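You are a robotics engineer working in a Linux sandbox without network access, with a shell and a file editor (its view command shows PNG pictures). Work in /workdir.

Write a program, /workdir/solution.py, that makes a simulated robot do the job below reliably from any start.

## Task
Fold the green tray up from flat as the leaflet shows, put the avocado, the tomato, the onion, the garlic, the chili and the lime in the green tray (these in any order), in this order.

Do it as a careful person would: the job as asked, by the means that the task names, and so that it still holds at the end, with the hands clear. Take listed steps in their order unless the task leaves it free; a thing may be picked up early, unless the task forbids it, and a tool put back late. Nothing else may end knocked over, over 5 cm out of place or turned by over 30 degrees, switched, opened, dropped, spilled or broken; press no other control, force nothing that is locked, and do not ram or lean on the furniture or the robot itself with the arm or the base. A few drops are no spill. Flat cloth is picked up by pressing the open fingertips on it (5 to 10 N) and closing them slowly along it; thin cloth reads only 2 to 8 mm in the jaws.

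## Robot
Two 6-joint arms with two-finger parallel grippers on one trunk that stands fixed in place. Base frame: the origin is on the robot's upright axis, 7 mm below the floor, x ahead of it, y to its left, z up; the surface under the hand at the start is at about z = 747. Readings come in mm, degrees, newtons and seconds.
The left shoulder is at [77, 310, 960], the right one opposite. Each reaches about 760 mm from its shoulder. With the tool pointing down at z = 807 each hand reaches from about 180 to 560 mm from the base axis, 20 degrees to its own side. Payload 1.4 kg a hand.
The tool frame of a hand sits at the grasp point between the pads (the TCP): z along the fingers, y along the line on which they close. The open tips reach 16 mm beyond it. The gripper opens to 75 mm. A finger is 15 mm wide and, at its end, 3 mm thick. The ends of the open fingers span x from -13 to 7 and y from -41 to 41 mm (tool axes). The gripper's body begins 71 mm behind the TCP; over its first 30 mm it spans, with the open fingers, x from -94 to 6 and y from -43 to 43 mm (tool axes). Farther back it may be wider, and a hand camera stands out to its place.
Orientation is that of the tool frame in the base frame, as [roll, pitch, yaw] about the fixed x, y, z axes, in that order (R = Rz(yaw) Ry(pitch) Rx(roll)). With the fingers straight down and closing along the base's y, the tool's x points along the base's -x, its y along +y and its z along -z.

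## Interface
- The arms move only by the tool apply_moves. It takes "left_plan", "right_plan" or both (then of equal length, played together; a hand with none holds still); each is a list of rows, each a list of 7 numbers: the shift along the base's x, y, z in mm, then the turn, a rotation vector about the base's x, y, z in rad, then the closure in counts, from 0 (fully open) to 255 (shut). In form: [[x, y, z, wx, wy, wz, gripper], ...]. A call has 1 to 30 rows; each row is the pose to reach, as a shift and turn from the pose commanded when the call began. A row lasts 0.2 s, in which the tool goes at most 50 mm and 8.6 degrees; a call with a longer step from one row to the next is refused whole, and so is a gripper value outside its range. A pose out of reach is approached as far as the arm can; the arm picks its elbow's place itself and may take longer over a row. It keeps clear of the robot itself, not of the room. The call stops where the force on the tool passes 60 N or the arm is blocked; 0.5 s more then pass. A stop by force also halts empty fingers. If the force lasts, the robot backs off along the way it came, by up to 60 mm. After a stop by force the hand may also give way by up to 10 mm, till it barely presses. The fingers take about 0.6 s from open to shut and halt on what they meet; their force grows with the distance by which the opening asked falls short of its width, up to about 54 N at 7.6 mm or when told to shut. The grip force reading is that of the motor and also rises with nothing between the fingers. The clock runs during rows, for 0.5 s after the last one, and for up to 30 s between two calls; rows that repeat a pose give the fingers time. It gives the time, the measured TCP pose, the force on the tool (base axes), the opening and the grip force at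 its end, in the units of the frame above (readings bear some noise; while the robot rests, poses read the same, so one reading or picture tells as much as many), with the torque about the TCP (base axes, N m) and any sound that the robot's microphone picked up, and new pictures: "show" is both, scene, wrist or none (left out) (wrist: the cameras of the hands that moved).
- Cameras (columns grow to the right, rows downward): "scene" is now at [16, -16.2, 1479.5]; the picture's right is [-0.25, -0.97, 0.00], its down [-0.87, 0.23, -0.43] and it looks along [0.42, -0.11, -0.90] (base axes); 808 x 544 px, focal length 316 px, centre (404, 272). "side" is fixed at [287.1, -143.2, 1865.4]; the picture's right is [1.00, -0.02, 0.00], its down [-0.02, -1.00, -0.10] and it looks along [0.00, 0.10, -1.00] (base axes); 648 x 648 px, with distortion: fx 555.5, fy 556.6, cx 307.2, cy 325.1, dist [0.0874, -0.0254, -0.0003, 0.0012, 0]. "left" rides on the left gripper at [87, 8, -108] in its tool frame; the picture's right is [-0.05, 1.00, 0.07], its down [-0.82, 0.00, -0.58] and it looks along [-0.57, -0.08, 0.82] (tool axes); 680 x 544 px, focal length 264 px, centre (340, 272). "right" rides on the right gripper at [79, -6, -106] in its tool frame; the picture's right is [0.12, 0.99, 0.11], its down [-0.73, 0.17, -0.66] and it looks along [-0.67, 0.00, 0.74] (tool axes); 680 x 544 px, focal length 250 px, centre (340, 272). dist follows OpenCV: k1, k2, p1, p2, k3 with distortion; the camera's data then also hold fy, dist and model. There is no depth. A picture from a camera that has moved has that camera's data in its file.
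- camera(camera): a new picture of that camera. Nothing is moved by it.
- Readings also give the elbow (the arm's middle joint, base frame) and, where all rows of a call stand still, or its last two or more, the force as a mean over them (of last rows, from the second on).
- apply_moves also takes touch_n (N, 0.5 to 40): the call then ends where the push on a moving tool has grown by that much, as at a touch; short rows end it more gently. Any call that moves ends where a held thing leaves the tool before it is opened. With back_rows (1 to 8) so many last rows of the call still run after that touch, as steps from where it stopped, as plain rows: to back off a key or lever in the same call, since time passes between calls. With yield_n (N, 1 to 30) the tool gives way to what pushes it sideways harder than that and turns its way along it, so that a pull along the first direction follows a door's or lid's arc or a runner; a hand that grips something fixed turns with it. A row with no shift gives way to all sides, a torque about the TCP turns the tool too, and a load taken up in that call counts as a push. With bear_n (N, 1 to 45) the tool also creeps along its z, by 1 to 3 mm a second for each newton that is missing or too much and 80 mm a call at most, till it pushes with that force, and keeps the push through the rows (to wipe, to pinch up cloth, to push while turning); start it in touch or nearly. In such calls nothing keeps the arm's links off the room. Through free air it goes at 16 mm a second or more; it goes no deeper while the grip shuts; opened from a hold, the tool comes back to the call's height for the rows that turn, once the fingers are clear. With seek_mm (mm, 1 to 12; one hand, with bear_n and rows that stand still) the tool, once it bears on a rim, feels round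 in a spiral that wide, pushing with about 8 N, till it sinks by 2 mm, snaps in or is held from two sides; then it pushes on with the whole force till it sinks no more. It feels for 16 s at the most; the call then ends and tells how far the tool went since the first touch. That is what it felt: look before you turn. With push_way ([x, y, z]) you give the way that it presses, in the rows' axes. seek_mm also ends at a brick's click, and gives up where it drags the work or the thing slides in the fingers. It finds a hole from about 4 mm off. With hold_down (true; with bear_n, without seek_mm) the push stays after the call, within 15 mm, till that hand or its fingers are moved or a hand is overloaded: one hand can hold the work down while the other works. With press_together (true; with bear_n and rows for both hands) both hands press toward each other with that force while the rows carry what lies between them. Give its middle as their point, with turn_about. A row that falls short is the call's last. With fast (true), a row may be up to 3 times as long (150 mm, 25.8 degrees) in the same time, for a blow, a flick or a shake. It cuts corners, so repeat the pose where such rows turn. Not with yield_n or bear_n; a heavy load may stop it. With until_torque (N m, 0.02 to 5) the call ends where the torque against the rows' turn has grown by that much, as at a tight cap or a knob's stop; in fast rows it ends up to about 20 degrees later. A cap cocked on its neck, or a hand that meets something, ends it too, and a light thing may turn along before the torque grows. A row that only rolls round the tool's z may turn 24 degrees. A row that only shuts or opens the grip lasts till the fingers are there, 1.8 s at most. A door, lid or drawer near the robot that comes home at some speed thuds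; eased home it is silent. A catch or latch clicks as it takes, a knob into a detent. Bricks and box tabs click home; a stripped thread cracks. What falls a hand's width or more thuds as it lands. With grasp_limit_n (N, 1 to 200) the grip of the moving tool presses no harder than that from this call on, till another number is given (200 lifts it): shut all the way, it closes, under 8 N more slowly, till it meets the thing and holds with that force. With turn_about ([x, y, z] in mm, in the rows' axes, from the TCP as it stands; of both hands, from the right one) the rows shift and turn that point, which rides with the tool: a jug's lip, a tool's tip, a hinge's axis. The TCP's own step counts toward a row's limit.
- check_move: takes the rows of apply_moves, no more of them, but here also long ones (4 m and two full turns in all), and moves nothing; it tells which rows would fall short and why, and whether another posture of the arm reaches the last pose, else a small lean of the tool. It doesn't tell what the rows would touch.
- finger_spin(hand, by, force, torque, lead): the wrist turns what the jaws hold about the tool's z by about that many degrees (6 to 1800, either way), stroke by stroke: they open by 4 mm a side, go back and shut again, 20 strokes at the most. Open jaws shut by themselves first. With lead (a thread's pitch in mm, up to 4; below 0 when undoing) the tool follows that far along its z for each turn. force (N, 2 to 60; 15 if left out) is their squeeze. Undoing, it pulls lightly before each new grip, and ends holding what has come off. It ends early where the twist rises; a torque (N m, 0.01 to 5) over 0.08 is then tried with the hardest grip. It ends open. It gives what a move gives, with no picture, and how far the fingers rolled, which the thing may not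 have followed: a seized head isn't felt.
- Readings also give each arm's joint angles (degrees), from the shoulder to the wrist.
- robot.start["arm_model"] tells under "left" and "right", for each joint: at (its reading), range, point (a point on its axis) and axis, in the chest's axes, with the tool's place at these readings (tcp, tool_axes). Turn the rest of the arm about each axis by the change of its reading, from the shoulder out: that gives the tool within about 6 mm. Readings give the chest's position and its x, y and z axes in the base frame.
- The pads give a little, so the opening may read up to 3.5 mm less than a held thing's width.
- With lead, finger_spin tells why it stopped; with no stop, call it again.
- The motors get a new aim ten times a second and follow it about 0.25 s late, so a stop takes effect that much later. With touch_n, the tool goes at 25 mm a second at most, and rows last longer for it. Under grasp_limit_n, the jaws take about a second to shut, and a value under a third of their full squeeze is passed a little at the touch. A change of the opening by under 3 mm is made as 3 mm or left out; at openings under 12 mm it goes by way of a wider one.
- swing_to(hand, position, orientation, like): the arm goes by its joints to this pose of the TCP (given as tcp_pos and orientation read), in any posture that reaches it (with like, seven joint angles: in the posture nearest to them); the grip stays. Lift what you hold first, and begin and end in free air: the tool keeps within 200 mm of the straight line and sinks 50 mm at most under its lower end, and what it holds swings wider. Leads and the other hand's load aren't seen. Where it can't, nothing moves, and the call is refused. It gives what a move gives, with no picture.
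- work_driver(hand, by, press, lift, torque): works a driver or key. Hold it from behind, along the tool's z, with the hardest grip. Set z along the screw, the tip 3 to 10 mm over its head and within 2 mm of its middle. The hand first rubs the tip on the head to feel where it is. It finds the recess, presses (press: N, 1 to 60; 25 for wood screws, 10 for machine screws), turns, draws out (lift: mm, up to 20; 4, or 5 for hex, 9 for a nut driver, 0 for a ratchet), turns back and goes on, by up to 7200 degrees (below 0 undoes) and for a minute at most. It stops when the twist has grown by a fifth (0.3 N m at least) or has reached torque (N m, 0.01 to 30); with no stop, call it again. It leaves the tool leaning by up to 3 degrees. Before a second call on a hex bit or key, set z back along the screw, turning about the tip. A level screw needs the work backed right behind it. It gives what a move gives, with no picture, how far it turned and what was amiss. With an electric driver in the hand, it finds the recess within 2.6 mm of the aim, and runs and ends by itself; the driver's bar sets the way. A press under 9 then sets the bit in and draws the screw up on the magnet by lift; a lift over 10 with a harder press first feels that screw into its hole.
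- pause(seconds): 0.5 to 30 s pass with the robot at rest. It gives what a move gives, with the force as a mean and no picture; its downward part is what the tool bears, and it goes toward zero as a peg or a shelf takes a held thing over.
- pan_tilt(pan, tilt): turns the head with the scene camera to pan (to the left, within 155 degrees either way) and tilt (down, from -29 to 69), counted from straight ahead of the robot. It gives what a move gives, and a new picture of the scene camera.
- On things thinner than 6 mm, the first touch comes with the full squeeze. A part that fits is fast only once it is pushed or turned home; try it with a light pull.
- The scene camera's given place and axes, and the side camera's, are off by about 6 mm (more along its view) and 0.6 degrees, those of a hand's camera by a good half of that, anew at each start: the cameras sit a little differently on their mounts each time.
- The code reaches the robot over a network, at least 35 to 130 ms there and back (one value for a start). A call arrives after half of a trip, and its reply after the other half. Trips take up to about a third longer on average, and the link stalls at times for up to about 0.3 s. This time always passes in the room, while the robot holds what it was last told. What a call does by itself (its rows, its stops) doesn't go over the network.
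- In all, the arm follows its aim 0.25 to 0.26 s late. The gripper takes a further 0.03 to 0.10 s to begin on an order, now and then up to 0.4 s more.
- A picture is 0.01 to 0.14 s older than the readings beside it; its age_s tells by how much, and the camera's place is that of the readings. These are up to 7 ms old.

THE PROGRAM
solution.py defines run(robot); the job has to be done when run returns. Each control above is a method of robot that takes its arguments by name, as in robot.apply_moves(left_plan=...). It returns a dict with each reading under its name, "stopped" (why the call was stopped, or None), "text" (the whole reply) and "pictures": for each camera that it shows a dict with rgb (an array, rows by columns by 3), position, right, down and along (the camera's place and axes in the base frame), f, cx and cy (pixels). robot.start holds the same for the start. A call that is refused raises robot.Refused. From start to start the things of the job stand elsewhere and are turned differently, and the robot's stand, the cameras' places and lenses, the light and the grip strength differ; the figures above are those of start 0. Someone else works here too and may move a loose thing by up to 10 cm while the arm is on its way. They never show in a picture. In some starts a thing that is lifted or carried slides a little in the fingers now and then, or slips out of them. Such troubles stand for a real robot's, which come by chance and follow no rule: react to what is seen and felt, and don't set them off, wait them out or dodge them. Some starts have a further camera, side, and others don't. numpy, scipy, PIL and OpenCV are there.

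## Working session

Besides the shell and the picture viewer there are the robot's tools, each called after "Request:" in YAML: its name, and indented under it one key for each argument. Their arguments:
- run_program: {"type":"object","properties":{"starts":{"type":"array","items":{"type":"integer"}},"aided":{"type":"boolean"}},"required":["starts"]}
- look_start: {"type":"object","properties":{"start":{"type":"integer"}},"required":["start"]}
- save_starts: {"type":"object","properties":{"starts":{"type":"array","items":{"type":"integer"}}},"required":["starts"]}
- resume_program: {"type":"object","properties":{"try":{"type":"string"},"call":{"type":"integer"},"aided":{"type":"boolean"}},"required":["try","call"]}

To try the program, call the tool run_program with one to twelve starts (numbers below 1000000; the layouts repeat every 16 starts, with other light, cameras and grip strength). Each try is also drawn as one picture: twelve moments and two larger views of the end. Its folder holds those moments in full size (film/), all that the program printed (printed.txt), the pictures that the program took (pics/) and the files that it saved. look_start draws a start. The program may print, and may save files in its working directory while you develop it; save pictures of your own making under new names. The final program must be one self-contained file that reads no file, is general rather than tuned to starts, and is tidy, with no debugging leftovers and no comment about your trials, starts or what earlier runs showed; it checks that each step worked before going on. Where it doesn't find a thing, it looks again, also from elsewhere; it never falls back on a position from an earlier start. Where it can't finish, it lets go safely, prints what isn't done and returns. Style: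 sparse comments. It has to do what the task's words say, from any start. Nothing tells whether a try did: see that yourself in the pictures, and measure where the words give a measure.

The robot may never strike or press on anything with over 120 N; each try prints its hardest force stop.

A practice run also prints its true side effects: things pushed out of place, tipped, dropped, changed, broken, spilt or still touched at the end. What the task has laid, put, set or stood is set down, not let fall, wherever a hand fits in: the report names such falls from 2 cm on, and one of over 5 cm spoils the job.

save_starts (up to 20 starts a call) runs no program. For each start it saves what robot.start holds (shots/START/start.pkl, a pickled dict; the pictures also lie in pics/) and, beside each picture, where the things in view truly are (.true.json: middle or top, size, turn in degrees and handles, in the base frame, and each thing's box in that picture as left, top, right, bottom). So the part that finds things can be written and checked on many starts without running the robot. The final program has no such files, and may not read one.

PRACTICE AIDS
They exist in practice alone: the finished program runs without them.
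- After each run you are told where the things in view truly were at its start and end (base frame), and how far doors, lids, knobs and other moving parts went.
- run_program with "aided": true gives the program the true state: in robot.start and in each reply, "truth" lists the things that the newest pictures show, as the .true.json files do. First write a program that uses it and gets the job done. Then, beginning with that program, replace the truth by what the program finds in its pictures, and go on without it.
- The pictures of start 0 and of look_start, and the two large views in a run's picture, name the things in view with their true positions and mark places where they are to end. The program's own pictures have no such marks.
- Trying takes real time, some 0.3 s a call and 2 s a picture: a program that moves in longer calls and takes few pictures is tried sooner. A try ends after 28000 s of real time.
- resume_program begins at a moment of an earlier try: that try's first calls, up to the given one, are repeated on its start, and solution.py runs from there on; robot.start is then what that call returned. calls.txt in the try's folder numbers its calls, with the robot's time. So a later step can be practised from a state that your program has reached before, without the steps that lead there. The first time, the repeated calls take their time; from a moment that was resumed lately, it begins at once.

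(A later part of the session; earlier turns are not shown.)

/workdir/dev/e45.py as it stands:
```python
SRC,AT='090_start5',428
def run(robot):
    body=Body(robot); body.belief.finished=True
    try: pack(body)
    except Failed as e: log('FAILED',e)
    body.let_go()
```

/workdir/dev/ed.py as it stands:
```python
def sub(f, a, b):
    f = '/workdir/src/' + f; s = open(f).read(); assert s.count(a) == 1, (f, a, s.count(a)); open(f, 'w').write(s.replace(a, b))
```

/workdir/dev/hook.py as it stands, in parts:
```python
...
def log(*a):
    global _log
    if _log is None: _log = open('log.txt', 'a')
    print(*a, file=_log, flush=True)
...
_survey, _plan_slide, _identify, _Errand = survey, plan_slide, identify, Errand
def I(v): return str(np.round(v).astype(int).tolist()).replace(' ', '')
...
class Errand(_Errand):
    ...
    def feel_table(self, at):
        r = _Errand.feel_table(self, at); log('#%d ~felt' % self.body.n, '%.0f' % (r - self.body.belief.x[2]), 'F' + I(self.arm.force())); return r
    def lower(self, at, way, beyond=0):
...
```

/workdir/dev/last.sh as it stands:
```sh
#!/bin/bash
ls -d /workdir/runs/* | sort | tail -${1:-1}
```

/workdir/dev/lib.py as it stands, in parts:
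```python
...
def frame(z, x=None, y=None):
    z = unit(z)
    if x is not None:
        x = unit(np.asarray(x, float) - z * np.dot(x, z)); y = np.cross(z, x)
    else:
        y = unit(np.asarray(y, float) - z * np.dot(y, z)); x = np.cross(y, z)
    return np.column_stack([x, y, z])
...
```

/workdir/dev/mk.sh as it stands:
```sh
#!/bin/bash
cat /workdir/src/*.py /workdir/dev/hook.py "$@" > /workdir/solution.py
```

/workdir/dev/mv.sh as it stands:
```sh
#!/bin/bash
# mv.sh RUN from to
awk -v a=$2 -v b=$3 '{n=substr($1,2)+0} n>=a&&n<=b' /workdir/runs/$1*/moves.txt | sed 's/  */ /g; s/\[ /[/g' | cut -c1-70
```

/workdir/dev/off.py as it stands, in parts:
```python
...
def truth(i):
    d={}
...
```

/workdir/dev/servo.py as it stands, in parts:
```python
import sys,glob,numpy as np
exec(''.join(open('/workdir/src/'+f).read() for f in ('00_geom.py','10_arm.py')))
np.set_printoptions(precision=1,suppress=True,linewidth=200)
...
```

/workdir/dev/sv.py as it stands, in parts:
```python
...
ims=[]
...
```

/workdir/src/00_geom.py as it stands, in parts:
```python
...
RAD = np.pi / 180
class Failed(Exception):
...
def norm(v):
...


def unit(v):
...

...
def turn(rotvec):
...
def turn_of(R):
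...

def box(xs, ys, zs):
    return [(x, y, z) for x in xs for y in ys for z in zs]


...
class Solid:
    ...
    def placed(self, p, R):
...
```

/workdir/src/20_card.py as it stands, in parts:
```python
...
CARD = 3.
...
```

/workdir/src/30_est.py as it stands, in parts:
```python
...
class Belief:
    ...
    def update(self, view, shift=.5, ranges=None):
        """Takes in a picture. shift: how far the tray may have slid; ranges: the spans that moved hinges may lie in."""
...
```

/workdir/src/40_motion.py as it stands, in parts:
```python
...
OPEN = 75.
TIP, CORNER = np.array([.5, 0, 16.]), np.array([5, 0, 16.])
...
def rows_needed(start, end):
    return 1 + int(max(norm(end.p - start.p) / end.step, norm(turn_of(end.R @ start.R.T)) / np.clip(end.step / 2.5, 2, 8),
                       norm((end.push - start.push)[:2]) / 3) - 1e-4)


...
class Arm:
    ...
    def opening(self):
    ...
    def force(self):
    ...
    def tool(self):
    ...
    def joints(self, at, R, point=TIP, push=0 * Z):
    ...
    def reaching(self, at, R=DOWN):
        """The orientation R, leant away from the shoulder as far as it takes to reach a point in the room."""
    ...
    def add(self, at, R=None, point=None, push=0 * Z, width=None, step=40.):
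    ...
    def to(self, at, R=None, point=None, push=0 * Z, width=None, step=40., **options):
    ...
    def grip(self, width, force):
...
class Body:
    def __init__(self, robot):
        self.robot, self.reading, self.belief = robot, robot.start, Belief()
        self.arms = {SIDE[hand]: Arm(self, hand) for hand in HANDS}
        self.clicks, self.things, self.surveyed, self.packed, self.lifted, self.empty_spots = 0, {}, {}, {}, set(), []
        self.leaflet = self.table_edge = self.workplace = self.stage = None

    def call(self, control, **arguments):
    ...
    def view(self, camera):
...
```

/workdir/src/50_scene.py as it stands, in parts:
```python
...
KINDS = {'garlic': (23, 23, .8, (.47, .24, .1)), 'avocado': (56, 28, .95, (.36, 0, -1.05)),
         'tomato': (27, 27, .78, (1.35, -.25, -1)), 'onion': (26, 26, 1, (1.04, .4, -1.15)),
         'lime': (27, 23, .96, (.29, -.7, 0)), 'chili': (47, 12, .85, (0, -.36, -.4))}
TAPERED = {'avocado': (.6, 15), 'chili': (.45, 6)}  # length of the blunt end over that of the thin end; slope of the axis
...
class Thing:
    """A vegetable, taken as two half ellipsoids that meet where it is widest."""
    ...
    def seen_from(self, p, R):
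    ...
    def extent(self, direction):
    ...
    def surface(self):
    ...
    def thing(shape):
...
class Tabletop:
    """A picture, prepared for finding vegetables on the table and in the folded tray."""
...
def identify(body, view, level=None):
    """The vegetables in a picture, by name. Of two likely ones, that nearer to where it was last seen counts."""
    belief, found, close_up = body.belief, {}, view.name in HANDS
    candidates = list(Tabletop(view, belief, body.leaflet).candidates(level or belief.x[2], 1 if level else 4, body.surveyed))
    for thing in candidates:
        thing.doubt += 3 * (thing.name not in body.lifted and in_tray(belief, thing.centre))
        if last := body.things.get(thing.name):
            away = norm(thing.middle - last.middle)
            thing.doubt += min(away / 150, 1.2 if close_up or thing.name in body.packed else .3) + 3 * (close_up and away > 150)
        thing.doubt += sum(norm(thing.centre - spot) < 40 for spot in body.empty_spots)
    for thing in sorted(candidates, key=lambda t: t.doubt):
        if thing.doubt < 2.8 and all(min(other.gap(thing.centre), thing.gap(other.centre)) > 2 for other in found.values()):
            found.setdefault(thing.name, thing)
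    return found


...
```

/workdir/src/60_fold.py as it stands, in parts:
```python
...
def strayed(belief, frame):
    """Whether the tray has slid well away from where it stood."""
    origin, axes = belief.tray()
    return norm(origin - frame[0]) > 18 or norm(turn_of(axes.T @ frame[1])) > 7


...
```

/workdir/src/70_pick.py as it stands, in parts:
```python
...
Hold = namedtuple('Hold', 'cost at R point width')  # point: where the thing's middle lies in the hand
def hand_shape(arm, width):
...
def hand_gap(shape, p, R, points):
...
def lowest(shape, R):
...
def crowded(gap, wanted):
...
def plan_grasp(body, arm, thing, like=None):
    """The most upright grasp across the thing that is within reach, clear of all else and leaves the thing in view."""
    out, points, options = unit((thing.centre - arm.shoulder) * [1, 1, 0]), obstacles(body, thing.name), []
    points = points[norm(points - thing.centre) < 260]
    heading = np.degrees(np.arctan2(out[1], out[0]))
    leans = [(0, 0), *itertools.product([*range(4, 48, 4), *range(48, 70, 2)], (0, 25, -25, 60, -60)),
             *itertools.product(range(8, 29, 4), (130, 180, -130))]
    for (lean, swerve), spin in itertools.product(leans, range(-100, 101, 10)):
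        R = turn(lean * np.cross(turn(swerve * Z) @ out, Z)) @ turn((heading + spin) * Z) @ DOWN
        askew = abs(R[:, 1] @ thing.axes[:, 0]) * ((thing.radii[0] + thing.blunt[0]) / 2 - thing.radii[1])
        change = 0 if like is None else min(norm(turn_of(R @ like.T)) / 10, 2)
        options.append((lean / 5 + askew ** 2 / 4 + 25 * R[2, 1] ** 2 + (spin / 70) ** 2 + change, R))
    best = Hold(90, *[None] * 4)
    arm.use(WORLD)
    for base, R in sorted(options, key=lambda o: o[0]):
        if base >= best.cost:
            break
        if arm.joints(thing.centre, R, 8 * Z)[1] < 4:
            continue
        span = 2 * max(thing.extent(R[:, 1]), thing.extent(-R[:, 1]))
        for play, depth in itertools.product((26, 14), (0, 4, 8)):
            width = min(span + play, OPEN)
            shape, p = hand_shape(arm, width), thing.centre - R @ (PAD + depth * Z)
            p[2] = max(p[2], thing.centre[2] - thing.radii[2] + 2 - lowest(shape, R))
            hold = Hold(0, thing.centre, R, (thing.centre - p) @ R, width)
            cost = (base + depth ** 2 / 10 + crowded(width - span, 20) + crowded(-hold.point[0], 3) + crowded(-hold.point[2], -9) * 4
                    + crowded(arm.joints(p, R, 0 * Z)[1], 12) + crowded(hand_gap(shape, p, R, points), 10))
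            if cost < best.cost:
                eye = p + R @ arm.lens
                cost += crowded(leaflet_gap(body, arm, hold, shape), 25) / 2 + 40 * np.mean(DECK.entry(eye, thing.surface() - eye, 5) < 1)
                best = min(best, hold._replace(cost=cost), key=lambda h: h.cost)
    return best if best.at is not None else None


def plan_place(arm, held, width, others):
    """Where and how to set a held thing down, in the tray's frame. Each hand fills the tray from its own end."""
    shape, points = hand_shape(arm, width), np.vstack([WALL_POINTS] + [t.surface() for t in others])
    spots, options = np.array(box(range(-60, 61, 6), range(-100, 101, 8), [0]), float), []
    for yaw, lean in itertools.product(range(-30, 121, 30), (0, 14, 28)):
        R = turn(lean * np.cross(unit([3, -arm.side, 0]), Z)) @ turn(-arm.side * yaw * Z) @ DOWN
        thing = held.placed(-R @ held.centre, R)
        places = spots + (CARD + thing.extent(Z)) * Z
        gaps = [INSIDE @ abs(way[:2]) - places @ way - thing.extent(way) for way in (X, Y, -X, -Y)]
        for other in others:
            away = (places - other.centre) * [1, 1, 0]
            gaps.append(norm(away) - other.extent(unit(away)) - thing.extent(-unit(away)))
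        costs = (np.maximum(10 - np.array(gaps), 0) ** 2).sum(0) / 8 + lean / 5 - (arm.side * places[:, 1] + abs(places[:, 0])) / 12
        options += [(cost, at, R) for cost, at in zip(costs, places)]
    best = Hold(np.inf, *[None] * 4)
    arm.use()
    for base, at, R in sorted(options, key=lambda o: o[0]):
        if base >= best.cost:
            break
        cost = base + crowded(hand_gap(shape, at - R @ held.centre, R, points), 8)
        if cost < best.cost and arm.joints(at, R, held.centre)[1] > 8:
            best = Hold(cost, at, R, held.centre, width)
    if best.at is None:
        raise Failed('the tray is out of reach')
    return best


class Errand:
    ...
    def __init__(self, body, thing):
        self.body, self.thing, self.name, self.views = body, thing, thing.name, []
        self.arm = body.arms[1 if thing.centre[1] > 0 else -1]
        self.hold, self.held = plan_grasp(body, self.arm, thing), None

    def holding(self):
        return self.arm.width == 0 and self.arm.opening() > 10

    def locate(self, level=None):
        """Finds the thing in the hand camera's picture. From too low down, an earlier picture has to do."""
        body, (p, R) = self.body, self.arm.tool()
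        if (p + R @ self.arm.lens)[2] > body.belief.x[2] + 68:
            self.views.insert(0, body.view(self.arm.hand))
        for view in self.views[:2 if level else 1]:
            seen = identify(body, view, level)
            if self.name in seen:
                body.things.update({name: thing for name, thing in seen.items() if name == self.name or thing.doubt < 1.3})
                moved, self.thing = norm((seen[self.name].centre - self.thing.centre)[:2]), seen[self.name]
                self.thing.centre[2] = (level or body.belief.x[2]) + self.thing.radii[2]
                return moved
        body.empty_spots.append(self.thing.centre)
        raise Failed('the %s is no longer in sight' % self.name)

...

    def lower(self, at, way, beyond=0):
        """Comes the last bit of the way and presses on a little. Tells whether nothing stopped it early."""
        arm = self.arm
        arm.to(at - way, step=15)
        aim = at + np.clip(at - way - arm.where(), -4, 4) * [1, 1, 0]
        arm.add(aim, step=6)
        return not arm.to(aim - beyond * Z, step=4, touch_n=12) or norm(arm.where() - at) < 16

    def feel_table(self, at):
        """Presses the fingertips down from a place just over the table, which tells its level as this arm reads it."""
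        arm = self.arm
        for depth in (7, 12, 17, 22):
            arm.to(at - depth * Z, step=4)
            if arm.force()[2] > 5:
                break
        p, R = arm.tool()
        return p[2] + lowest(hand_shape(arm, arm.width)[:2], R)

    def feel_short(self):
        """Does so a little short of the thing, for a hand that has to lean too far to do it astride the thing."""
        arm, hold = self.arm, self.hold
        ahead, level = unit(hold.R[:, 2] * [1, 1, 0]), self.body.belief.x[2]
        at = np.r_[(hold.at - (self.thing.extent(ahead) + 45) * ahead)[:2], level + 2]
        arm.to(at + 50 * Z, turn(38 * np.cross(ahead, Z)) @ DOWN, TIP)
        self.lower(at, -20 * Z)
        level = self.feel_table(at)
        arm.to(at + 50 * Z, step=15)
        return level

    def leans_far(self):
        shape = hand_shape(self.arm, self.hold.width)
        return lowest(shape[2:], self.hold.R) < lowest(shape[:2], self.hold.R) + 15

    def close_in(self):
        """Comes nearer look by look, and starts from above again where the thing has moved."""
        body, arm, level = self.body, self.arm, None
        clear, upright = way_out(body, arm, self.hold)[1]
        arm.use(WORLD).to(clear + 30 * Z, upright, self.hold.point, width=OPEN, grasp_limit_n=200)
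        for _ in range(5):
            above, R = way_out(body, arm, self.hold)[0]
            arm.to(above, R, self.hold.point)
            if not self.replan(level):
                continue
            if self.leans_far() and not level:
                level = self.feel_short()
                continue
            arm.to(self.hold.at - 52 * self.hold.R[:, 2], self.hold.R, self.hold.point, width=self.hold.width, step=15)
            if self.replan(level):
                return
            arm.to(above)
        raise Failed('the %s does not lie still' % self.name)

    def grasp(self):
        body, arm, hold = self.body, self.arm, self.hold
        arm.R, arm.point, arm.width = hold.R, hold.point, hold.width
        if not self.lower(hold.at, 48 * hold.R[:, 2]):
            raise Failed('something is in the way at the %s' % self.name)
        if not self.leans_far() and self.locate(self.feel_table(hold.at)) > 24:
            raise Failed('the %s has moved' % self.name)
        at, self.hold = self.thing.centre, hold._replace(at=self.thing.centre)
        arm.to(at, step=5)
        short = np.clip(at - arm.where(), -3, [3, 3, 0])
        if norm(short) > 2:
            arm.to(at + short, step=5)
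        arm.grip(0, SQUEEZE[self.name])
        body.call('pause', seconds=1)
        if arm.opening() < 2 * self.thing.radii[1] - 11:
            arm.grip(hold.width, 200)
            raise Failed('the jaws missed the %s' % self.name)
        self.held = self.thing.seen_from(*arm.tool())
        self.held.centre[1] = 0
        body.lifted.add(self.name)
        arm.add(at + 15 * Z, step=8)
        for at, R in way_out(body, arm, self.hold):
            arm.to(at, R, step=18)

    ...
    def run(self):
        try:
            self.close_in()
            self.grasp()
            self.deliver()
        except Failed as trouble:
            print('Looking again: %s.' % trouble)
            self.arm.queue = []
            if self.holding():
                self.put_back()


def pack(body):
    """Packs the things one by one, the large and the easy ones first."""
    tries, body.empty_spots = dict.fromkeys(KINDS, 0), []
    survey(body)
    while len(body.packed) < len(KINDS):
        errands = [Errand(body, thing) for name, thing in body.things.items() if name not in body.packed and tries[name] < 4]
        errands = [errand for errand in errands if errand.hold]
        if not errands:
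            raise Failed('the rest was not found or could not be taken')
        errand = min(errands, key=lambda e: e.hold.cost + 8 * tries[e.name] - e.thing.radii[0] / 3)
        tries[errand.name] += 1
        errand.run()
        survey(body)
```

```bash
cd /workdir/dev && python - <<'E'
from ed import sub
f='50_scene.py'
sub(f, "'onion': (26, 26, 1,", "'onion': (25, 25, 1,")
sub(f, '''    candidates = list(Tabletop(view, belief, body.leaflet).candidates(level or belief.x[2], 1 if level else 4, body.surveyed))
''', '''    level, spread = (level, 1) if level else (belief.x[2] - 2 * close_up, 3.5)
    candidates = list(Tabletop(view, belief, body.leaflet).candidates(level, spread, body.surveyed))
''')
f='70_pick.py'
sub(f, '''        askew = abs(R[:, 1] @ thing.axes[:, 0]) * ((thing.radii[0] + thing.blunt[0]) / 2 - thing.radii[1])
        change = 0 if like is None else min(norm(turn_of(R @ like.T)) / 10, 2)
        options.append((lean / 5 + askew ** 2 / 4 + 25 * R[2, 1] ** 2 + (spin / 70) ** 2 + change, R))
''', '''        askew = abs(R[:, 1] @ thing.axes[:, 0]) * ((thing.radii[0] + thing.blunt[0]) / 2 - thing.radii[1])
        change = 0 if like is None else min(angle_between(R, like) / 10, 2)
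        repeat = sum(angle_between(R, failed) < 18 for failed in body.failed_grasps[thing.name])
        options.append((lean / 5 + askew * min(askew / 4, 1.2) + 25 * R[2, 1] ** 2 + (spin / 70) ** 2 + change + 3 * repeat, R))
''')
sub(f, '''        span = 2 * max(thing.extent(R[:, 1]), thing.extent(-R[:, 1]))
''', '''        span, up = 2 * max(thing.extent(R[:, 1]), thing.extent(-R[:, 1])), Z - R[2, 1] * R[:, 1]
''')
sub(f, '''            p[2] = max(p[2], thing.centre[2] - thing.radii[2] + 2 - lowest(shape, R))
            hold = Hold(0, thing.centre, R, (thing.centre - p) @ R, width)
            cost = (base + depth ** 2 / 10 + crowded(width - span, 20) + crowded(-hold.point[0], 3) + crowded(-hold.point[2], -9) * 4
                    + crowded(arm.joints(p, R, 0 * Z)[1], 12) + crowded(hand_gap(shape, p, R, points), 10))
''', '''            p += max(thing.centre[2] - thing.radii[2] + 2 - lowest(shape, R) - p[2], 0) * up / up[2]
            hold = Hold(0, thing.centre, R, (thing.centre - p) @ R, width)
            cost = (base + depth ** 2 / 10 + crowded(-hold.point[0], 3) + crowded(-hold.point[2], -9) * 6
                    + crowded(hand_gap(shape[:2], p, R, thing.surface()), 10) * 4 + crowded(hand_gap(shape, p, R, points), 10)
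                    + crowded(arm.joints(p, R, 0 * Z)[1], 12))
''')
sub(f, '''        places = spots + (CARD + thing.extent(Z)) * Z
''', '''        dip = thing.extent(-Z) - thing.radii[2]
        places = spots + (CARD + thing.radii[2] + min(dip, 6)) * Z
''')
sub(f, '''.sum(0) / 8 + lean / 5 - (arm.side''', '''.sum(0) / 8 + (lean + dip) / 5 - (arm.side''')
sub(f, '''        self.body, self.thing, self.name, self.views = body, thing, thing.name, []
''', '''        self.body, self.thing, self.name, self.felt_level = body, thing, thing.name, None
''')
a=open('/workdir/src/'+f).read()
i,j=a.index('    def locate(self'),a.index('    def lower(self')
sub(f,a[i:j],'''    def locate(self, touching=False):
        """Finds the thing with the hand camera, unless that is too low down, and tells how far off it was."""
        body, (p, R), known = self.body, self.arm.tool(), self.thing
        if (p + R @ self.arm.lens)[2] > body.belief.x[2] + 68:
            seen = identify(body, body.view(self.arm.hand), self.felt_level if touching else None)
            if self.name not in seen and not touching:
                body.empty_spots.append(known.centre)
                raise Failed('the %s is no longer in sight' % self.name)
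            body.things.update({name: thing for name, thing in seen.items() if name == self.name or thing.doubt < 1.3})
            self.thing = seen.get(self.name, known)
            if touching and self.thing.doubt > known.doubt + .45:  # the hand's shadow spoils the outline
                self.thing = known.placed(self.thing.middle - known.middle, np.eye(3))
        self.thing.centre[2] = (self.felt_level or body.belief.x[2]) + self.thing.radii[2]
        return norm((self.thing.middle - known.middle)[:2])

    def replan(self):
        """Looks at the thing and plans its grasp anew. Tells whether that is much the same as before."""
        moved, before = self.locate(), self.hold
        self.hold = plan_grasp(self.body, self.arm, self.thing, before.R)
        if not self.hold:
            raise Failed('there is no room to grasp the %s' % self.name)
        return moved < 20 and angle_between(self.hold.R, before.R) < 25

''')
sub(f, '''        p, R = arm.tool()
        return p[2] + lowest(hand_shape(arm, arm.width)[:2], R)
''', '''        p, R = arm.tool()
        self.felt_level = p[2] + lowest(hand_shape(arm, arm.width)[:2], R)
''')
sub(f, '''        ahead, level = unit(hold.R[:, 2] * [1, 1, 0]), self.body.belief.x[2]
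        at = np.r_[(hold.at - (self.thing.extent(ahead) + 45) * ahead)[:2], level + 2]
''', '''        ahead = unit(hold.R[:, 2] * [1, 1, 0])
        at = np.r_[(hold.at - (self.thing.extent(-ahead) + 45) * ahead)[:2], self.body.belief.x[2] + 2]
''')
sub(f, '''        level = self.feel_table(at)
        arm.to(at + 50 * Z, step=15)
        return level
''', '''        self.feel_table(at)
        arm.to(at + 50 * Z, step=15)
''')
sub(f, "body, arm, level = self.body, self.arm, None", "body, arm = self.body, self.arm")
sub(f, '''            if not self.replan(level):
                continue
            if self.leans_far() and not level:
                level = self.feel_short()
''', '''            if not self.replan():
                continue
            if self.leans_far() and not self.felt_level:
                self.feel_short()
''')
sub(f, "if self.replan(level):", "if self.replan():")
sub(f, '''        if not self.leans_far() and self.locate(self.feel_table(hold.at)) > 24:
''', '''        if not self.leans_far():
            self.feel_table(hold.at)
        if self.locate(True) > 24:
''')
sub(f, '''        self.held = self.thing.seen_from(*arm.tool())
        self.held.centre[1] = 0
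''', '''        held = self.thing.seen_from(*arm.tool())
        squared = turn(np.cross(held.axes[:, 0], unit(held.axes[:, 0] * [1, 0, 1])) / RAD * (self.name in TAPERED))  # by the jaws
        self.held = Thing(self.name, held.centre * [1, 0, 1], squared @ held.axes, held.radii)
''')
sub(f, '''            self.arm.queue = []
            if self.holding():
''', '''            self.arm.queue = []
            if self.hold:
                self.body.failed_grasps[self.name].append(self.hold.R)
            if self.holding():
''')
sub(f, "    tries, body.empty_spots = dict.fromkeys(KINDS, 0), []\n", "    tries, body.empty_spots, body.failed_grasps = dict.fromkeys(KINDS, 0), [], {name: [] for name in KINDS}\n")
sub('40_motion.py', "self.leaflet = self.table_edge = self.workplace = self.stage = None", "self.leaflet = self.table_edge = self.workplace = self.stage = self.failed_grasps = None")
sub('00_geom.py', '''def box(xs''', '''def angle_between(R, S):
    return np.arccos(np.clip((np.sum(R * S) - 1) / 2, -1, 1)) / RAD


def box(xs''')
sub('40_motion.py', "norm(turn_of(end.R @ start.R.T)) / np.clip", "angle_between(end.R, start.R) / np.clip")
sub('60_fold.py', "norm(turn_of(axes.T @ frame[1])) > 7", "angle_between(axes, frame[1]) > 7")
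s=open('hook.py').read()
s=s.replace("r = _Errand.feel_table(self, at); log('#%d ~felt' % self.body.n, '%.0f' % (r - self.body.belief.x[2]), 'F' + I(self.arm.force())); return r","_Errand.feel_table(self, at); log('#%d ~felt' % self.body.n, '%.0f' % (self.felt_level - self.body.belief.x[2]), 'F' + I(self.arm.force()))")
open('hook.py','w').write(s)
E
cd .. && sed -i "1s/.*/SRC,AT='100_start108',450/" dev/e45.py && dev/mk.sh dev/e45.py; grep -A3 "^#44[5-9]" runs/100_start108/moves.txt | tail -6
```

```text
#447 lower r [-48  -2  26] w49.8 g10 [0 0 4]
#448 release r [-48  -2  26] w49.8 g10 [-2 -2  0]
#449 release r [-48  -2  26] w60.8 g0 [ 0 -1  0]
#450 release r [-49  -4  72] w60.8 g0 [ 0  0 -2]
#451 rise r [319 -43 871] w60.8 g0 [-1 -1 -2]
#452 park r [ 300 -470  953] w60.8 g0 [-1  1  0]
```

Request:
resume_program:
  try: "100_start108"
  call: 450
  aided: true

```text
start 108: the program ran to its end; ended at 912 s after 48 calls; force stops 0; side effects: none; picture: runs/108_start108/film.png
truly, at the start (base frame, mm): green tray middle [407.0, -23.0, 739.0], turned -117.0 degrees; avocado middle [616.0, 276.0, 762.0], turned 5.0 degrees; green tray inside top [410.0, -25.0, 740.0], turned -117.0 degrees; tomato middle [511.0, -301.0, 759.0], turned -95.0 degrees; onion middle [229.0, -385.0, 764.0], turned -151.0 degrees; garlic middle [401.0, -374.0, 759.0], turned -16.0 degrees; chili middle [698.0, 406.0, 747.0], turned -62.0 degrees; lime middle [447.0, 395.0, 759.0], turned -55.0 degrees; green tray right outer wall middle [334.0, -166.0, 739.0], turned to 0.0 degrees (shut 90.0, open 0.0); green tray right wall top middle [320.0, -192.0, 739.0], turned to 0.0 degrees (shut 90.0, open 0.0); green tray right inner wall middle [307.0, -218.0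, 739.0], turned to 0.0 degrees (shut 90.0, open 0.0); green tray right front ear middle [230.0, -123.0, 739.0], turned to 0.0 degrees (shut 90.0, open 0.0); green tray right back ear middle [429.0, -225.0, 739.0], turned to 0.0 degrees (shut 90.0, open 0.0); green tray front wall middle [306.0, 28.0, 739.0], turned to 0.0 degrees (shut 90.0, open 0.0); green tray back wall middle [507.0, -75.0, 739.0], turned to 0.0 degrees (shut 90.0, open 0.0); green tray left front ear middle [384.0, 178.0, 739.0], turned to 0.0 degrees (shut 90.0, open 0.0)
truly, at the end (base frame, mm): green tray middle [375.0, -42.0, 739.0], turned -94.0 degrees; avocado middle [360.0, 42.0, 765.0], turned -64.0 degrees; green tray inside top [379.0, -43.0, 740.0], turned -94.0 degrees; tomato middle [336.0, -119.0, 762.0], turned 2.0 degrees; onion middle [336.0, -35.0, 767.0], turned -122.0 degrees; garlic middle [403.0, -112.0, 762.0], turned -7.0 degrees; chili middle [441.0, -5.0, 750.0], turned -119.0 degrees; lime middle [417.0, 45.0, 762.0], turned -140.0 degrees; green tray right wall top middle [367.0, -172.0, 792.0], turned to 90.3 degrees (shut 90.0, open 0.0); green tray right outer wall middle [367.0, -176.0, 765.0], turned to 89.5 degrees (shut 90.0, open 0.0); green tray right front ear middle [319.0, -169.0, 764.0], turned to 89.7 degrees (shut 90.0, open 0.0); green tray right inner wall middle [367.0, -168.0, 766.0], turned to 88.9 degrees (shut 90.0, open 0.0); green tray right back ear middle [414.0, -175.0, 764.0], turned to 89.7 degrees (shut 90.0, open 0.0); green tray left wall top middle [384.0, 88.0, 792.0], turned to 91.0 degrees (shut 90.0, open 0.0); green tray left front ear middle [336.0, 91.0, 764.0], turned to 89.7 degrees (shut 90.0, open 0.0); green tray left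 outer wall middle [384.0, 91.0, 765.0], turned to 89.5 degrees (shut 90.0, open 0.0)
truly, parts that move: green tray right outer wall turns from 90 (shut) to 0 (open) degrees: 0 at the start, 0 to 90 on the way, 89.5 at the end; green tray right wall top turns from 90 (shut) to 0 (open) degrees: 0 at the start, 0 to 98.3 on the way, 90.3 at the end; green tray right inner wall turns from 90 (shut) to 0 (open) degrees: 0 at the start, 0 to 110.2 on the way, 88.9 at the end; green tray right front ear turns from 90 (shut) to 0 (open) degrees: 0 at the start, -11.2 to 155.2 on the way, 89.7 at the end; green tray right back ear turns from 90 (shut) to 0 (open) degrees: 0 at the start, -23.9 to 156.5 on the way, 89.7 at the end; green tray front wall turns from 90 (shut) to 0 (open) degrees: 0 at the start, 0 to 140 on the way, 89.4 at the end; green tray back wall turns from 90 (shut) to 0 (open) degrees: 0 at the start, 0 to 144.8 on the way, 89.4 at the end; green tray left front ear turns from 90 (shut) to 0 (open) degrees: 0 at the start, -1 to 152.9 on the way, 89.7 at the end
```

```bash
cd /workdir && cut -c1-120 $(dev/last.sh 1)/log.txt | head -50
```

```text
#454 survey T [377,-41,742,-4]  A[1,2]1.4 c[4,8]1.3 G[-1,1]0.7 L[0,1]0.9 O[-2,1]0.8 T[0,0]1.0
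#457 ~sees [-1,-4] [91,23] z-6 in[31,-15,120] 0.9
#459 ~sees [-2,-4] [92,24] z-5 in[7,-1,66] 1.1
#461 ~lower [704,392,752] lean44 yaw-20 w75 [2,-1,1] F[-4,-1,1] 
#462 ~felt 2 F[1,0,6]
SAY Looking again: the jaws missed the chili.
#470 survey T [378,-41,742,-4]  A[1,2]1.3 c[3,5]1.4 G[-1,1]0.7 L[0,1]0.9 O[-2,1]0.8 T[0,0]0.9
#473 ~sees [0,-7] [91,22] z-6 in[31,-13,121] 1.0
#475 ~sees [-2,-8] [91,23] z-6 in[8,0,65] 0.8
#477 ~lower [696,398,751] lean40 yaw-20 w48 [0,0,2] F[-4,-1,1] 
#478 ~felt -0 F[-8,-1,7]
#483 pick chili w22.5 25.0 [4,0,11]
#485 ~sight_tray l ok T[372 -45 742  -4] tip[ 38  15 102] w22 F[-4  3 -2]
  #488 stopped in row 15 (left hand): the held thing left the tool; the commanded pose is now the measured one
#489 ~lower [48,20,17] lean0 yaw-120 w1 [0,0,-4] F[3,-4,2] 
#496 survey T [374,-44,742,-4]  A[1,3]1.4 C[4,3]1.6 G[-2,1]0.7 L[1,0]1.1 O[-3,-1]0.8 T[0,0]0.9
```

```bash
cd /workdir; dev/mv.sh 108_start108 459 492; tail -n +1 runs/108_start108/calls.txt | sed -n '461,468p' | cut -c1-100; cat > dev/e52.py <<'E'
SRC,AT='108_start108',463
def run(robot):
    body=Body(robot); arm=body.arms[1]; ims=[]
    for w in (75,55,40,28,0):
        arm.grip(w,6); ims.append(body.call('camera',camera='left')['pictures']['left']['rgb'][150:400,190:490]); log(arm.opening(),body.now.get('chili'),arm.tool()[0])
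    cv2.imwrite('both.png',np.hstack(ims)[...,::-1])
E
dev/mk.sh dev/e52.py
```

```text
#460 lower l [670 402 787] w74.8 g0 [-6 -1 2]
#461 lower l [706 391 753] w74.8 g0 [-4 -1 1]
#462 feel_table l [707 391 752] w74.8 g0 [1 0 6]
#463 grasp l [705 391 752] w74.8 g0 [-4 -1 0]
#464 grasp l [706 392 755] w0.0 g14 [3 1 0]
#466 grasp l [705 392 753] w75.0 g0 [2 1 -1]
#467 rise l [711 389 872] w75.0 g0 [-3 -1 1]
#468 park l [301 469 950] w75.0 g0 [2 1 1]
#471 close_in l [388 424 875] w75.0 g0 [-3 -2 -1]
#472 close_in l [647 424 844] w75.0 g0 [-5 -2 0]
#474 close_in l [663 408 788] w48.0 g0 [-5 -1 1]
#476 lower l [667 406 789] w48.0 g0 [-5 0 1]
#477 lower l [696 397 753] w48.0 g0 [-4 -1 1]
#478 feel_table l [695 397 749] w48.0 g0 [-8 -1 7]
#479 grasp l [697 398 752] w48.0 g0 [0 0 0]
#480 grasp l [697 399 752] w22.5 g6 [0 0 0]
#482 grasp l [654 412 846] w22.5 g6 [6 2 -1]
#483 grasp l [391 412 846] w22.5 g6 [0 0 1]
#484 sight_tray l [31 10 104] w22.5 g7 [-4 3 -2]
#486 deliver l [48 20 102] w22.5 g7 [4 -2 -1]
#487 lower l [49 18 94] w22.5 g6 [5 -4 0]
#488 lower l [47 22 13] w0.7 g0 [0 1 0]
#489 lower l [48 20 13] w0.6 g0 [3 -4 2]
#490 release l [48 21 13] w0.7 g0 [-2 3 0]
#491 release l [48 20 14] w33.7 g0 [-2 2 0]
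#492 release l [48 19 59] w33.7 g0 [0 0 0]
461 841.4 s apply_moves
462 842.4 s apply_moves
463 843.4 s apply_moves
464 848.8 s apply_moves
465 850.4 s pause
466 851.6 s apply_moves
467 853.0 s apply_moves
468 855.8 s apply_moves
```

Request:
resume_program:
  try: "108_start108"
  call: 463
  aided: true

```text
start 108: the program ran to its end; ended at 852 s after 10 calls; force stops 0; side effects: gk chilli broken; gk chilli is still touched; picture: runs/109_start108/film.png
truly, at the start (base frame, mm): green tray middle [407.0, -23.0, 739.0], turned -117.0 degrees; avocado middle [616.0, 276.0, 762.0], turned 5.0 degrees; green tray inside top [410.0, -25.0, 740.0], turned -117.0 degrees; tomato middle [511.0, -301.0, 759.0], turned -95.0 degrees; onion middle [229.0, -385.0, 764.0], turned -151.0 degrees; garlic middle [401.0, -374.0, 759.0], turned -16.0 degrees; chili middle [698.0, 406.0, 747.0], turned -62.0 degrees; lime middle [447.0, 395.0, 759.0], turned -55.0 degrees; green tray right outer wall middle [334.0, -166.0, 739.0], turned to 0.0 degrees (shut 90.0, open 0.0); green tray right wall top middle [320.0, -192.0, 739.0], turned to 0.0 degrees (shut 90.0, open 0.0); green tray right inner wall middle [307.0, -218.0, 739.0], turned to 0.0 degrees (shut 90.0, open 0.0); green tray right front ear middle [230.0, -123.0, 739.0], turned to 0.0 degrees (shut 90.0, open 0.0); green tray right back ear middle [429.0, -225.0, 739.0], turned to 0.0 degrees (shut 90.0, open 0.0); green tray front wall middle [306.0, 28.0, 739.0], turned to 0.0 degrees (shut 90.0, open 0.0); green tray back wall middle [507.0, -75.0, 739.0], turned to 0.0 degrees (shut 90.0, open 0.0); green tray left front ear middle [384.0, 178.0, 739.0], turned to 0.0 degrees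 (shut 90.0, open 0.0)
truly, at the end (base frame, mm): green tray middle [375.0, -42.0, 739.0], turned -94.0 degrees; avocado middle [359.0, 43.0, 765.0], turned -64.0 degrees; green tray inside top [379.0, -43.0, 740.0], turned -94.0 degrees; tomato middle [336.0, -119.0, 762.0], turned 2.0 degrees; onion middle [337.0, -43.0, 767.0], turned -119.0 degrees; garlic middle [402.0, -112.0, 762.0], turned -7.0 degrees; chili middle [675.0, 410.0, 747.0], turned -21.0 degrees; lime middle [417.0, 45.0, 762.0], turned -140.0 degrees; green tray right wall top middle [366.0, -172.0, 792.0], turned to 90.3 degrees (shut 90.0, open 0.0); green tray right outer wall middle [366.0, -176.0, 765.0], turned to 89.5 degrees (shut 90.0, open 0.0); green tray right inner wall middle [367.0, -168.0, 766.0], turned to 88.9 degrees (shut 90.0, open 0.0); green tray left back ear middle [431.0, 84.0, 764.0], turned to 89.7 degrees (shut 90.0, open 0.0); green tray left outer wall middle [384.0, 91.0, 765.0], turned to 89.5 degrees (shut 90.0, open 0.0); green tray left wall top middle [383.0, 88.0, 792.0], turned to 91.0 degrees (shut 90.0, open 0.0); green tray left inner wall middle [383.0, 84.0, 766.0], turned to 88.2 degrees (shut 90.0, open 0.0)
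truly, parts that move: green tray right outer wall turns from 90 (shut) to 0 (open) degrees: 0 at the start, 0 to 89.5 on the way, 89.5 at the end; green tray right wall top turns from 90 (shut) to 0 (open) degrees: 0 at the start, 0 to 90.3 on the way, 90.3 at the end; green tray right inner wall turns from 90 (shut) to 0 (open) degrees: 0 at the start, 0 to 88.9 on the way, 88.9 at the end; green tray right front ear turns from 90 (shut) to 0 (open) degrees: 0 at the start, 0 to 0 on the way, 0 at the end; green tray right back ear turns from 90 (shut) to 0 (open) degrees: 0 at the start, 0 to 0 on the way, 0 at the end; green tray front wall turns from 90 (shut) to 0 (open) degrees: 0 at the start, 0 to 89.4 on the way, 89.4 at the end; green tray back wall turns from 90 (shut) to 0 (open) degrees: 0 at the start, 0 to 89.4 on the way, 89.4 at the end; green tray left front ear turns from 90 (shut) to 0 (open) degrees: 0 at the start, 0 to 0 on the way, 0 at the end
```

View /workdir/runs/109_start108/both.png

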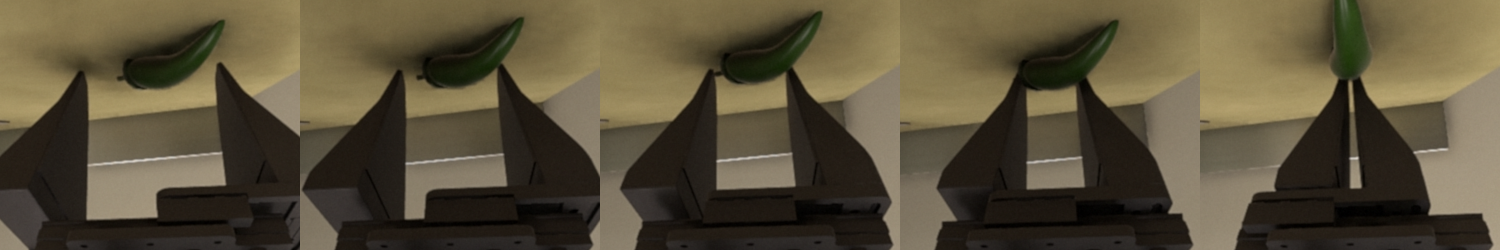

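```bash
cd /workdir && cut -c1-220 runs/109_start108/log.txt; cat runs/109_start108/moves.txt; ls runs/109_start108; cat runs/109_start108/printed.txt
```

```text
74.8 {'name': 'chili', 'centre': [698.0, 406.0, 747.0], 'size': [78.0, 25.0, 19.0], 'yaw': -62.0, 'tilt': 0, 'foot_top_z': [737.0, 757.0]} [700.7 392.2 762.4]
53.8 {'name': 'chili', 'centre': [698.0, 406.0, 747.0], 'size': [78.0, 25.0, 19.0], 'yaw': -62.0, 'tilt': 0, 'foot_top_z': [737.0, 757.0]} [701.2 392.4 762.7]
40.7 {'name': 'chili', 'centre': [698.0, 406.0, 747.0], 'size': [78.0, 25.0, 19.0], 'yaw': -62.0, 'tilt': 0, 'foot_top_z': [737.0, 757.0]} [699.2 391.6 761.8]
28.8 {'name': 'chili', 'centre': [696.0, 405.0, 747.0], 'size': [78.0, 25.0, 19.0], 'yaw': -62.0, 'tilt': 0, 'foot_top_z': [737.0, 757.0]} [700.4 392.7 761.6]
2.1 {'name': 'chili', 'centre': [675.0, 410.0, 747.0], 'size': [78.0, 25.0, 19.0], 'yaw': -21.0, 'tilt': 1, 'foot_top_z': [737.0, 757.0]} [701.4 393.2 763.1]
#464 run l [705 391 753] w74.8 g0 [1 1 0]
#466 run l [705 391 753] w53.8 g0 [ 0 -1  1]
#468 run l [703 391 752] w40.7 g0 [-7 -1  1]
#470 run l [705 392 752] w28.8 g0 [3 1 0]
#472 run l [706 392 753] w2.1 g9 [-1  0  0]
both.png
calls.txt
film
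film.png
log.txt
moves.txt
pics
printed.txt
servo.txt
solution.py
state2.pk
```

```bash
cd /workdir/dev && grep -c "def plan(self" ../src/70_pick.py; python - <<'E'
from ed import sub
f='70_pick.py'
sub(f, "lean / 5 + askew * min(askew / 4, 1.2) + 25", "lean / 5 + askew ** 2 / 5 + 25")
sub(f, '''        self.hold, self.held = plan_grasp(body, self.arm, thing), None

''', '''        self.held = None
        self.plan()

    def plan(self, like=None):
        """Plans the grasp. A long thing that lies awkwardly is first to be swivelled till it points along the arm."""
        body, arm, thing = self.body, self.arm, self.thing
        self.hold, self.swivel = plan_grasp(body, arm, thing, like), 0
        swivel = np.angle((thing.centre - arm.shoulder) @ [1, 1j, 0] / (thing.axes[:, 0] @ [1, 1j, 0]), deg=True)
        swivel -= 180 * np.sign(swivel) * (abs(swivel) > 130)
        to_beat = self.hold.cost - 14 if self.hold else np.inf
        if self.name in TAPERED and abs(swivel) > 25 and to_beat > 0:
            hold = plan_grasp(body, arm, Thing(self.name, thing.centre, turn(swivel * Z) @ thing.axes, thing.radii), like)
            if hold and hold.cost < to_beat:
                self.hold, self.swivel = hold._replace(cost=hold.cost + 14), swivel

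''')
sub(f, '''        self.hold = plan_grasp(self.body, self.arm, self.thing, before.R)
''', '''        self.plan(before.R)
''')
sub(f, '''    def leans_far(self):
''', '''    def sweep_round(self):
        """Swivels the thing by pushing one end along with the shut fingertips."""
        arm, thing = self.arm, self.thing
        out, along = unit((thing.centre - arm.shoulder) * [1, 1, 0]), unit(thing.axes[:, 0] * [1, 1, 0])
        along *= np.sign(out @ turn(self.swivel * Z) @ along) * (thing.radii[0] + thing.blunt[0])
        pivot, behind = np.r_[thing.middle[:2], self.body.belief.x[2] + 4] - along / 4, unit(self.swivel * np.cross(along, Z))

        def spot(angle, gap):
            return pivot + turn(angle * Z) @ (along / 2 + (thing.radii[1] + gap) * behind)

        arm.to(spot(0, 18) + 70 * Z, arm.reaching(arm.shoulder + min((thing.centre - arm.shoulder) @ out, 580) * out), TIP, width=0)
        self.lower(spot(0, 18), -25 * Z)
        for angle in np.linspace(0, self.swivel, 8):
            arm.add(spot(angle, 0), push=-Z, step=4)
        arm.to(spot(self.swivel, 15) + 70 * Z, step=15)
        arm.grip(OPEN, 200)

    def leans_far(self):
''')
sub(f, "        for _ in range(5):\n            above, R", "        for _ in range(7):\n            above, R")
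sub(f, '''            if self.leans_far() and not self.felt_level:
                self.feel_short()
                continue
            arm.to(self.hold.at - 52 * self.hold.R[:, 2], self.hold.R, self.hold.point, width=self.hold.width, step=15)
            if self.replan():
                return
            arm.to(above)
''', '''            if self.swivel:
                self.sweep_round()
            elif self.leans_far() and not self.felt_level:
                self.feel_short()
            else:
                arm.to(self.hold.at - 52 * self.hold.R[:, 2], self.hold.R, self.hold.point, width=self.hold.width, step=15)
                if self.replan() and not self.swivel:
                    return
                arm.to(above)
''')
sub(f, "+ (lean + dip) / 5 -", "+ lean / 5 + dip / 3 -")
s=open('hook.py').read()
s=s.replace("    def grasp(self):\n","    def sweep_round(self):\n        log('#%d SWEEP' % self.body.n, self.name, '%.0f cost%.0f' % (self.swivel, self.hold.cost), self.body.truth.get(self.name)); _Errand.sweep_round(self)\n    def grasp(self):\n")
open('hook.py','w').write(s)
E
cd .. && dev/mk.sh dev/e45.py
```

```text
0
```

Request:
resume_program:
  try: "100_start108"
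  call: 450
  aided: true

```text
start 108: the program ran to its end; ended at 941 s after 62 calls; force stops 0; side effects: none; picture: runs/110_start108/film.png
truly, at the start (base frame, mm): green tray middle [407.0, -23.0, 739.0], turned -117.0 degrees; avocado middle [616.0, 276.0, 762.0], turned 5.0 degrees; green tray inside top [410.0, -25.0, 740.0], turned -117.0 degrees; tomato middle [511.0, -301.0, 759.0], turned -95.0 degrees; onion middle [229.0, -385.0, 764.0], turned -151.0 degrees; garlic middle [401.0, -374.0, 759.0], turned -16.0 degrees; chili middle [698.0, 406.0, 747.0], turned -62.0 degrees; lime middle [447.0, 395.0, 759.0], turned -55.0 degrees; green tray right outer wall middle [334.0, -166.0, 739.0], turned to 0.0 degrees (shut 90.0, open 0.0); green tray right wall top middle [320.0, -192.0, 739.0], turned to 0.0 degrees (shut 90.0, open 0.0); green tray right inner wall middle [307.0, -218.0, 739.0], turned to 0.0 degrees (shut 90.0, open 0.0); green tray right front ear middle [230.0, -123.0, 739.0], turned to 0.0 degrees (shut 90.0, open 0.0); green tray right back ear middle [429.0, -225.0, 739.0], turned to 0.0 degrees (shut 90.0, open 0.0); green tray front wall middle [306.0, 28.0, 739.0], turned to 0.0 degrees (shut 90.0, open 0.0); green tray back wall middle [507.0, -75.0, 739.0], turned to 0.0 degrees (shut 90.0, open 0.0); green tray left front ear middle [384.0, 178.0, 739.0], turned to 0.0 degrees (shut 90.0, open 0.0)
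truly, at the end (base frame, mm): green tray middle [366.0, -54.0, 739.0], turned -99.0 degrees; avocado middle [357.0, 32.0, 765.0], turned -69.0 degrees; green tray inside top [369.0, -54.0, 740.0], turned -99.0 degrees; tomato middle [320.0, -127.0, 762.0], turned -3.0 degrees; onion middle [332.0, -45.0, 767.0], turned -125.0 degrees; garlic middle [388.0, -125.0, 762.0], turned -12.0 degrees; chili middle [442.0, -17.0, 750.0], turned 66.0 degrees; lime middle [415.0, 30.0, 762.0], turned -145.0 degrees; green tray right wall top middle [346.0, -182.0, 792.0], turned to 90.3 degrees (shut 90.0, open 0.0); green tray right outer wall middle [345.0, -186.0, 765.0], turned to 89.5 degrees (shut 90.0, open 0.0); green tray right inner wall middle [346.0, -179.0, 766.0], turned to 88.9 degrees (shut 90.0, open 0.0); green tray right front ear middle [299.0, -175.0, 764.0], turned to 89.7 degrees (shut 90.0, open 0.0); green tray left wall top middle [385.0, 75.0, 792.0], turned to 91.0 degrees (shut 90.0, open 0.0); green tray left outer wall middle [386.0, 78.0, 765.0], turned to 89.5 degrees (shut 90.0, open 0.0); green tray left inner wall middle [385.0, 71.0, 766.0], turned to 88.2 degrees (shut 90.0, open 0.0)
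truly, parts that move: green tray right outer wall turns from 90 (shut) to 0 (open) degrees: 0 at the start, 0 to 89.5 on the way, 89.5 at the end; green tray right wall top turns from 90 (shut) to 0 (open) degrees: 0 at the start, 0 to 90.3 on the way, 90.3 at the end; green tray right inner wall turns from 90 (shut) to 0 (open) degrees: 0 at the start, 0 to 88.9 on the way, 88.9 at the end; green tray right front ear turns from 90 (shut) to 0 (open) degrees: 0 at the start, 0 to 89.7 on the way, 89.7 at the end; green tray right back ear turns from 90 (shut) to 0 (open) degrees: 0 at the start, 0 to 0 on the way, 0 at the end; green tray front wall turns from 90 (shut) to 0 (open) degrees: 0 at the start, 0 to 89.4 on the way, 89.4 at the end; green tray back wall turns from 90 (shut) to 0 (open) degrees: 0 at the start, 0 to 89.4 on the way, 89.4 at the end; green tray left front ear turns from 90 (shut) to 0 (open) degrees: 0 at the start, 0 to 0 on the way, 0 at the end
```

```bash
cd /workdir && cut -c1-150 $(dev/last.sh 1)/log.txt | head -50
```

```text
#454 survey T [377,-41,742,-4]  A[1,2]1.4 c[4,8]1.1 G[0,1]0.7 L[0,1]0.9 O[-2,1]0.8 T[0,0]0.9
#457 ~sees [3,-1] [92,24] z-7 in[34,-13,117] 1.2
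#457 SWEEP chili -102 cost27 {'name': 'chili', 'centre': [698.0, 406.0, 747.0], 'size': [78.0, 25.0, 19.0], 'yaw': -62.0, 'tilt': 0, 'foot_top_z': [73
#460 ~lower [669,411,746] lean36 yaw2 w0 [0,-1,1] F[0,1,0] 
#465 ~sees [-16,-7] [87,22] z14 in[19,-8,99] 1.2
#467 ~sees [-12,-8] [90,23] z1 in[26,-6,115] 0.9
#469 ~sees [-10,-9] [93,23] z3 in[1,-3,61] 1.0
#471 ~lower [714,382,752] lean44 yaw36 w48 [0,0,1] F[-3,0,1] 
#472 ~felt 0 F[-4,0,5]
SAY Looking again: the jaws missed the chili.
#480 survey T [378,-42,742,-4]  A[1,2]1.4 c[9,3]0.7 G[-1,1]0.7 L[0,1]1.0 O[-3,1]0.8 T[0,0]0.9
#483 ~sees [5,-2] [99,25] z-7 in[53,-1,111] 0.8
  #486 stopped in row 4 (left hand): touch
#486 ~lower [679,356,744] lean38 yaw6 w75 [0,2,15] F[-2,1,1] 
#487 ~felt 4 F[-7,-2,23]
#490 ~sees [6,0] [99,25] z-3 in[40,9,114] 0.8
#493 ~lower [737,395,757] lean54 yaw36 w51 [0,2,0] F[-4,0,0] 
#498 pick chili w16.0 25.0 [4,0,6]
#500 ~sight_tray l ok T[373 -47 742  -4] tip[ 38  14 100] w16 F[-2  1  0]
#503 ~lower [48,36,20] lean0 yaw-120 w16 [1,1,-3] F[-3,2,0] 
#510 survey T [371,-48,742,-8]  A[-1,2]1.5 C[0,-5]1.4 G[1,1]0.8 L[-1,1]1.1 O[-4,-1]0.8 T[1,-1]1.1
```

```bash
cd /workdir && Q=1 python dev/sv.py 110_start108 457 465 467 469 483 490 500 510; dev/mv.sh 110_start108 458 464; dev/mv.sh 110_start108 491 507
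```

```text
#458 sweep_round l [667 411 815] w0.0 g37 [-7 -1 0]
#459 lower l [669 411 773] w0.0 g36 [-1 0 2]
#460 lower l [670 410 747] w0.0 g36 [0 1 0]
#461 sweep_round l [737 416 789] w0.0 g36 [0 0 -1]
#462 sweep_round l [739 421 815] w0.0 g36 [4 0 -1]
#463 sweep_round l [739 421 815] w74.5 g0 [1 0 0]
#464 close_in l [662 387 845] w74.5 g0 [5 2 0]
#491 close_in l [702 369 786] w50.8 g0 [-3 -1 1]
#492 lower l [704 374 785] w50.8 g0 [-5 0 0]
#493 lower l [737 396 757] w50.8 g0 [-4 0 0]
#494 grasp l [735 394 754] w50.8 g0 [-6 -2 2]
#495 grasp l [741 394 761] w15.3 g19 [8 0 1]
#497 grasp l [685 361 845] w16.0 g7 [4 1 -2]
#498 grasp l [390 362 844] w16.0 g7 [1 0 0]
#499 sight_tray l [32 7 105] w16.0 g7 [-2 1 0]
#501 deliver l [47 35 104] w16.0 g7 [3 -3 0]
#502 lower l [48 35 95] w16.0 g7 [1 -1 0]
#503 lower l [49 37 17] w15.5 g6 [-3 2 0]
#504 release l [50 36 19] w15.5 g5 [-2 1 0]
#505 release l [50 36 19] w26.6 g0 [-3 2 0]
#506 release l [49 35 65] w26.6 g0 [-1 1 -1]
#507 rise l [421 -18 872] w26.6 g0 [-2 4 0]
```

View /workdir/view/a.png

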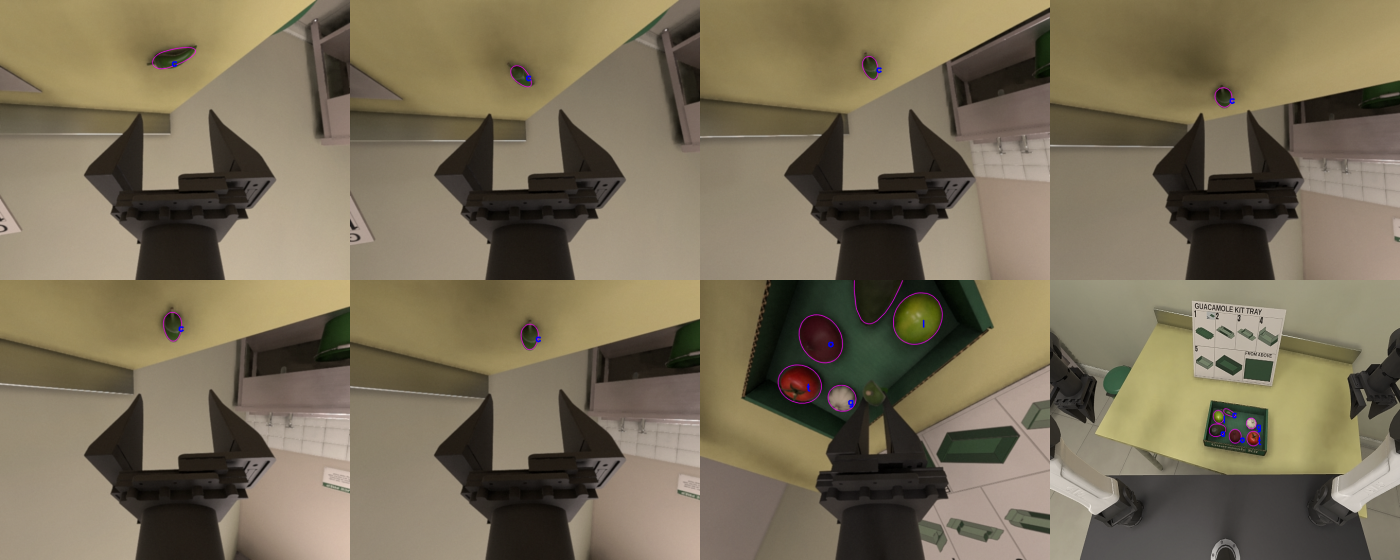

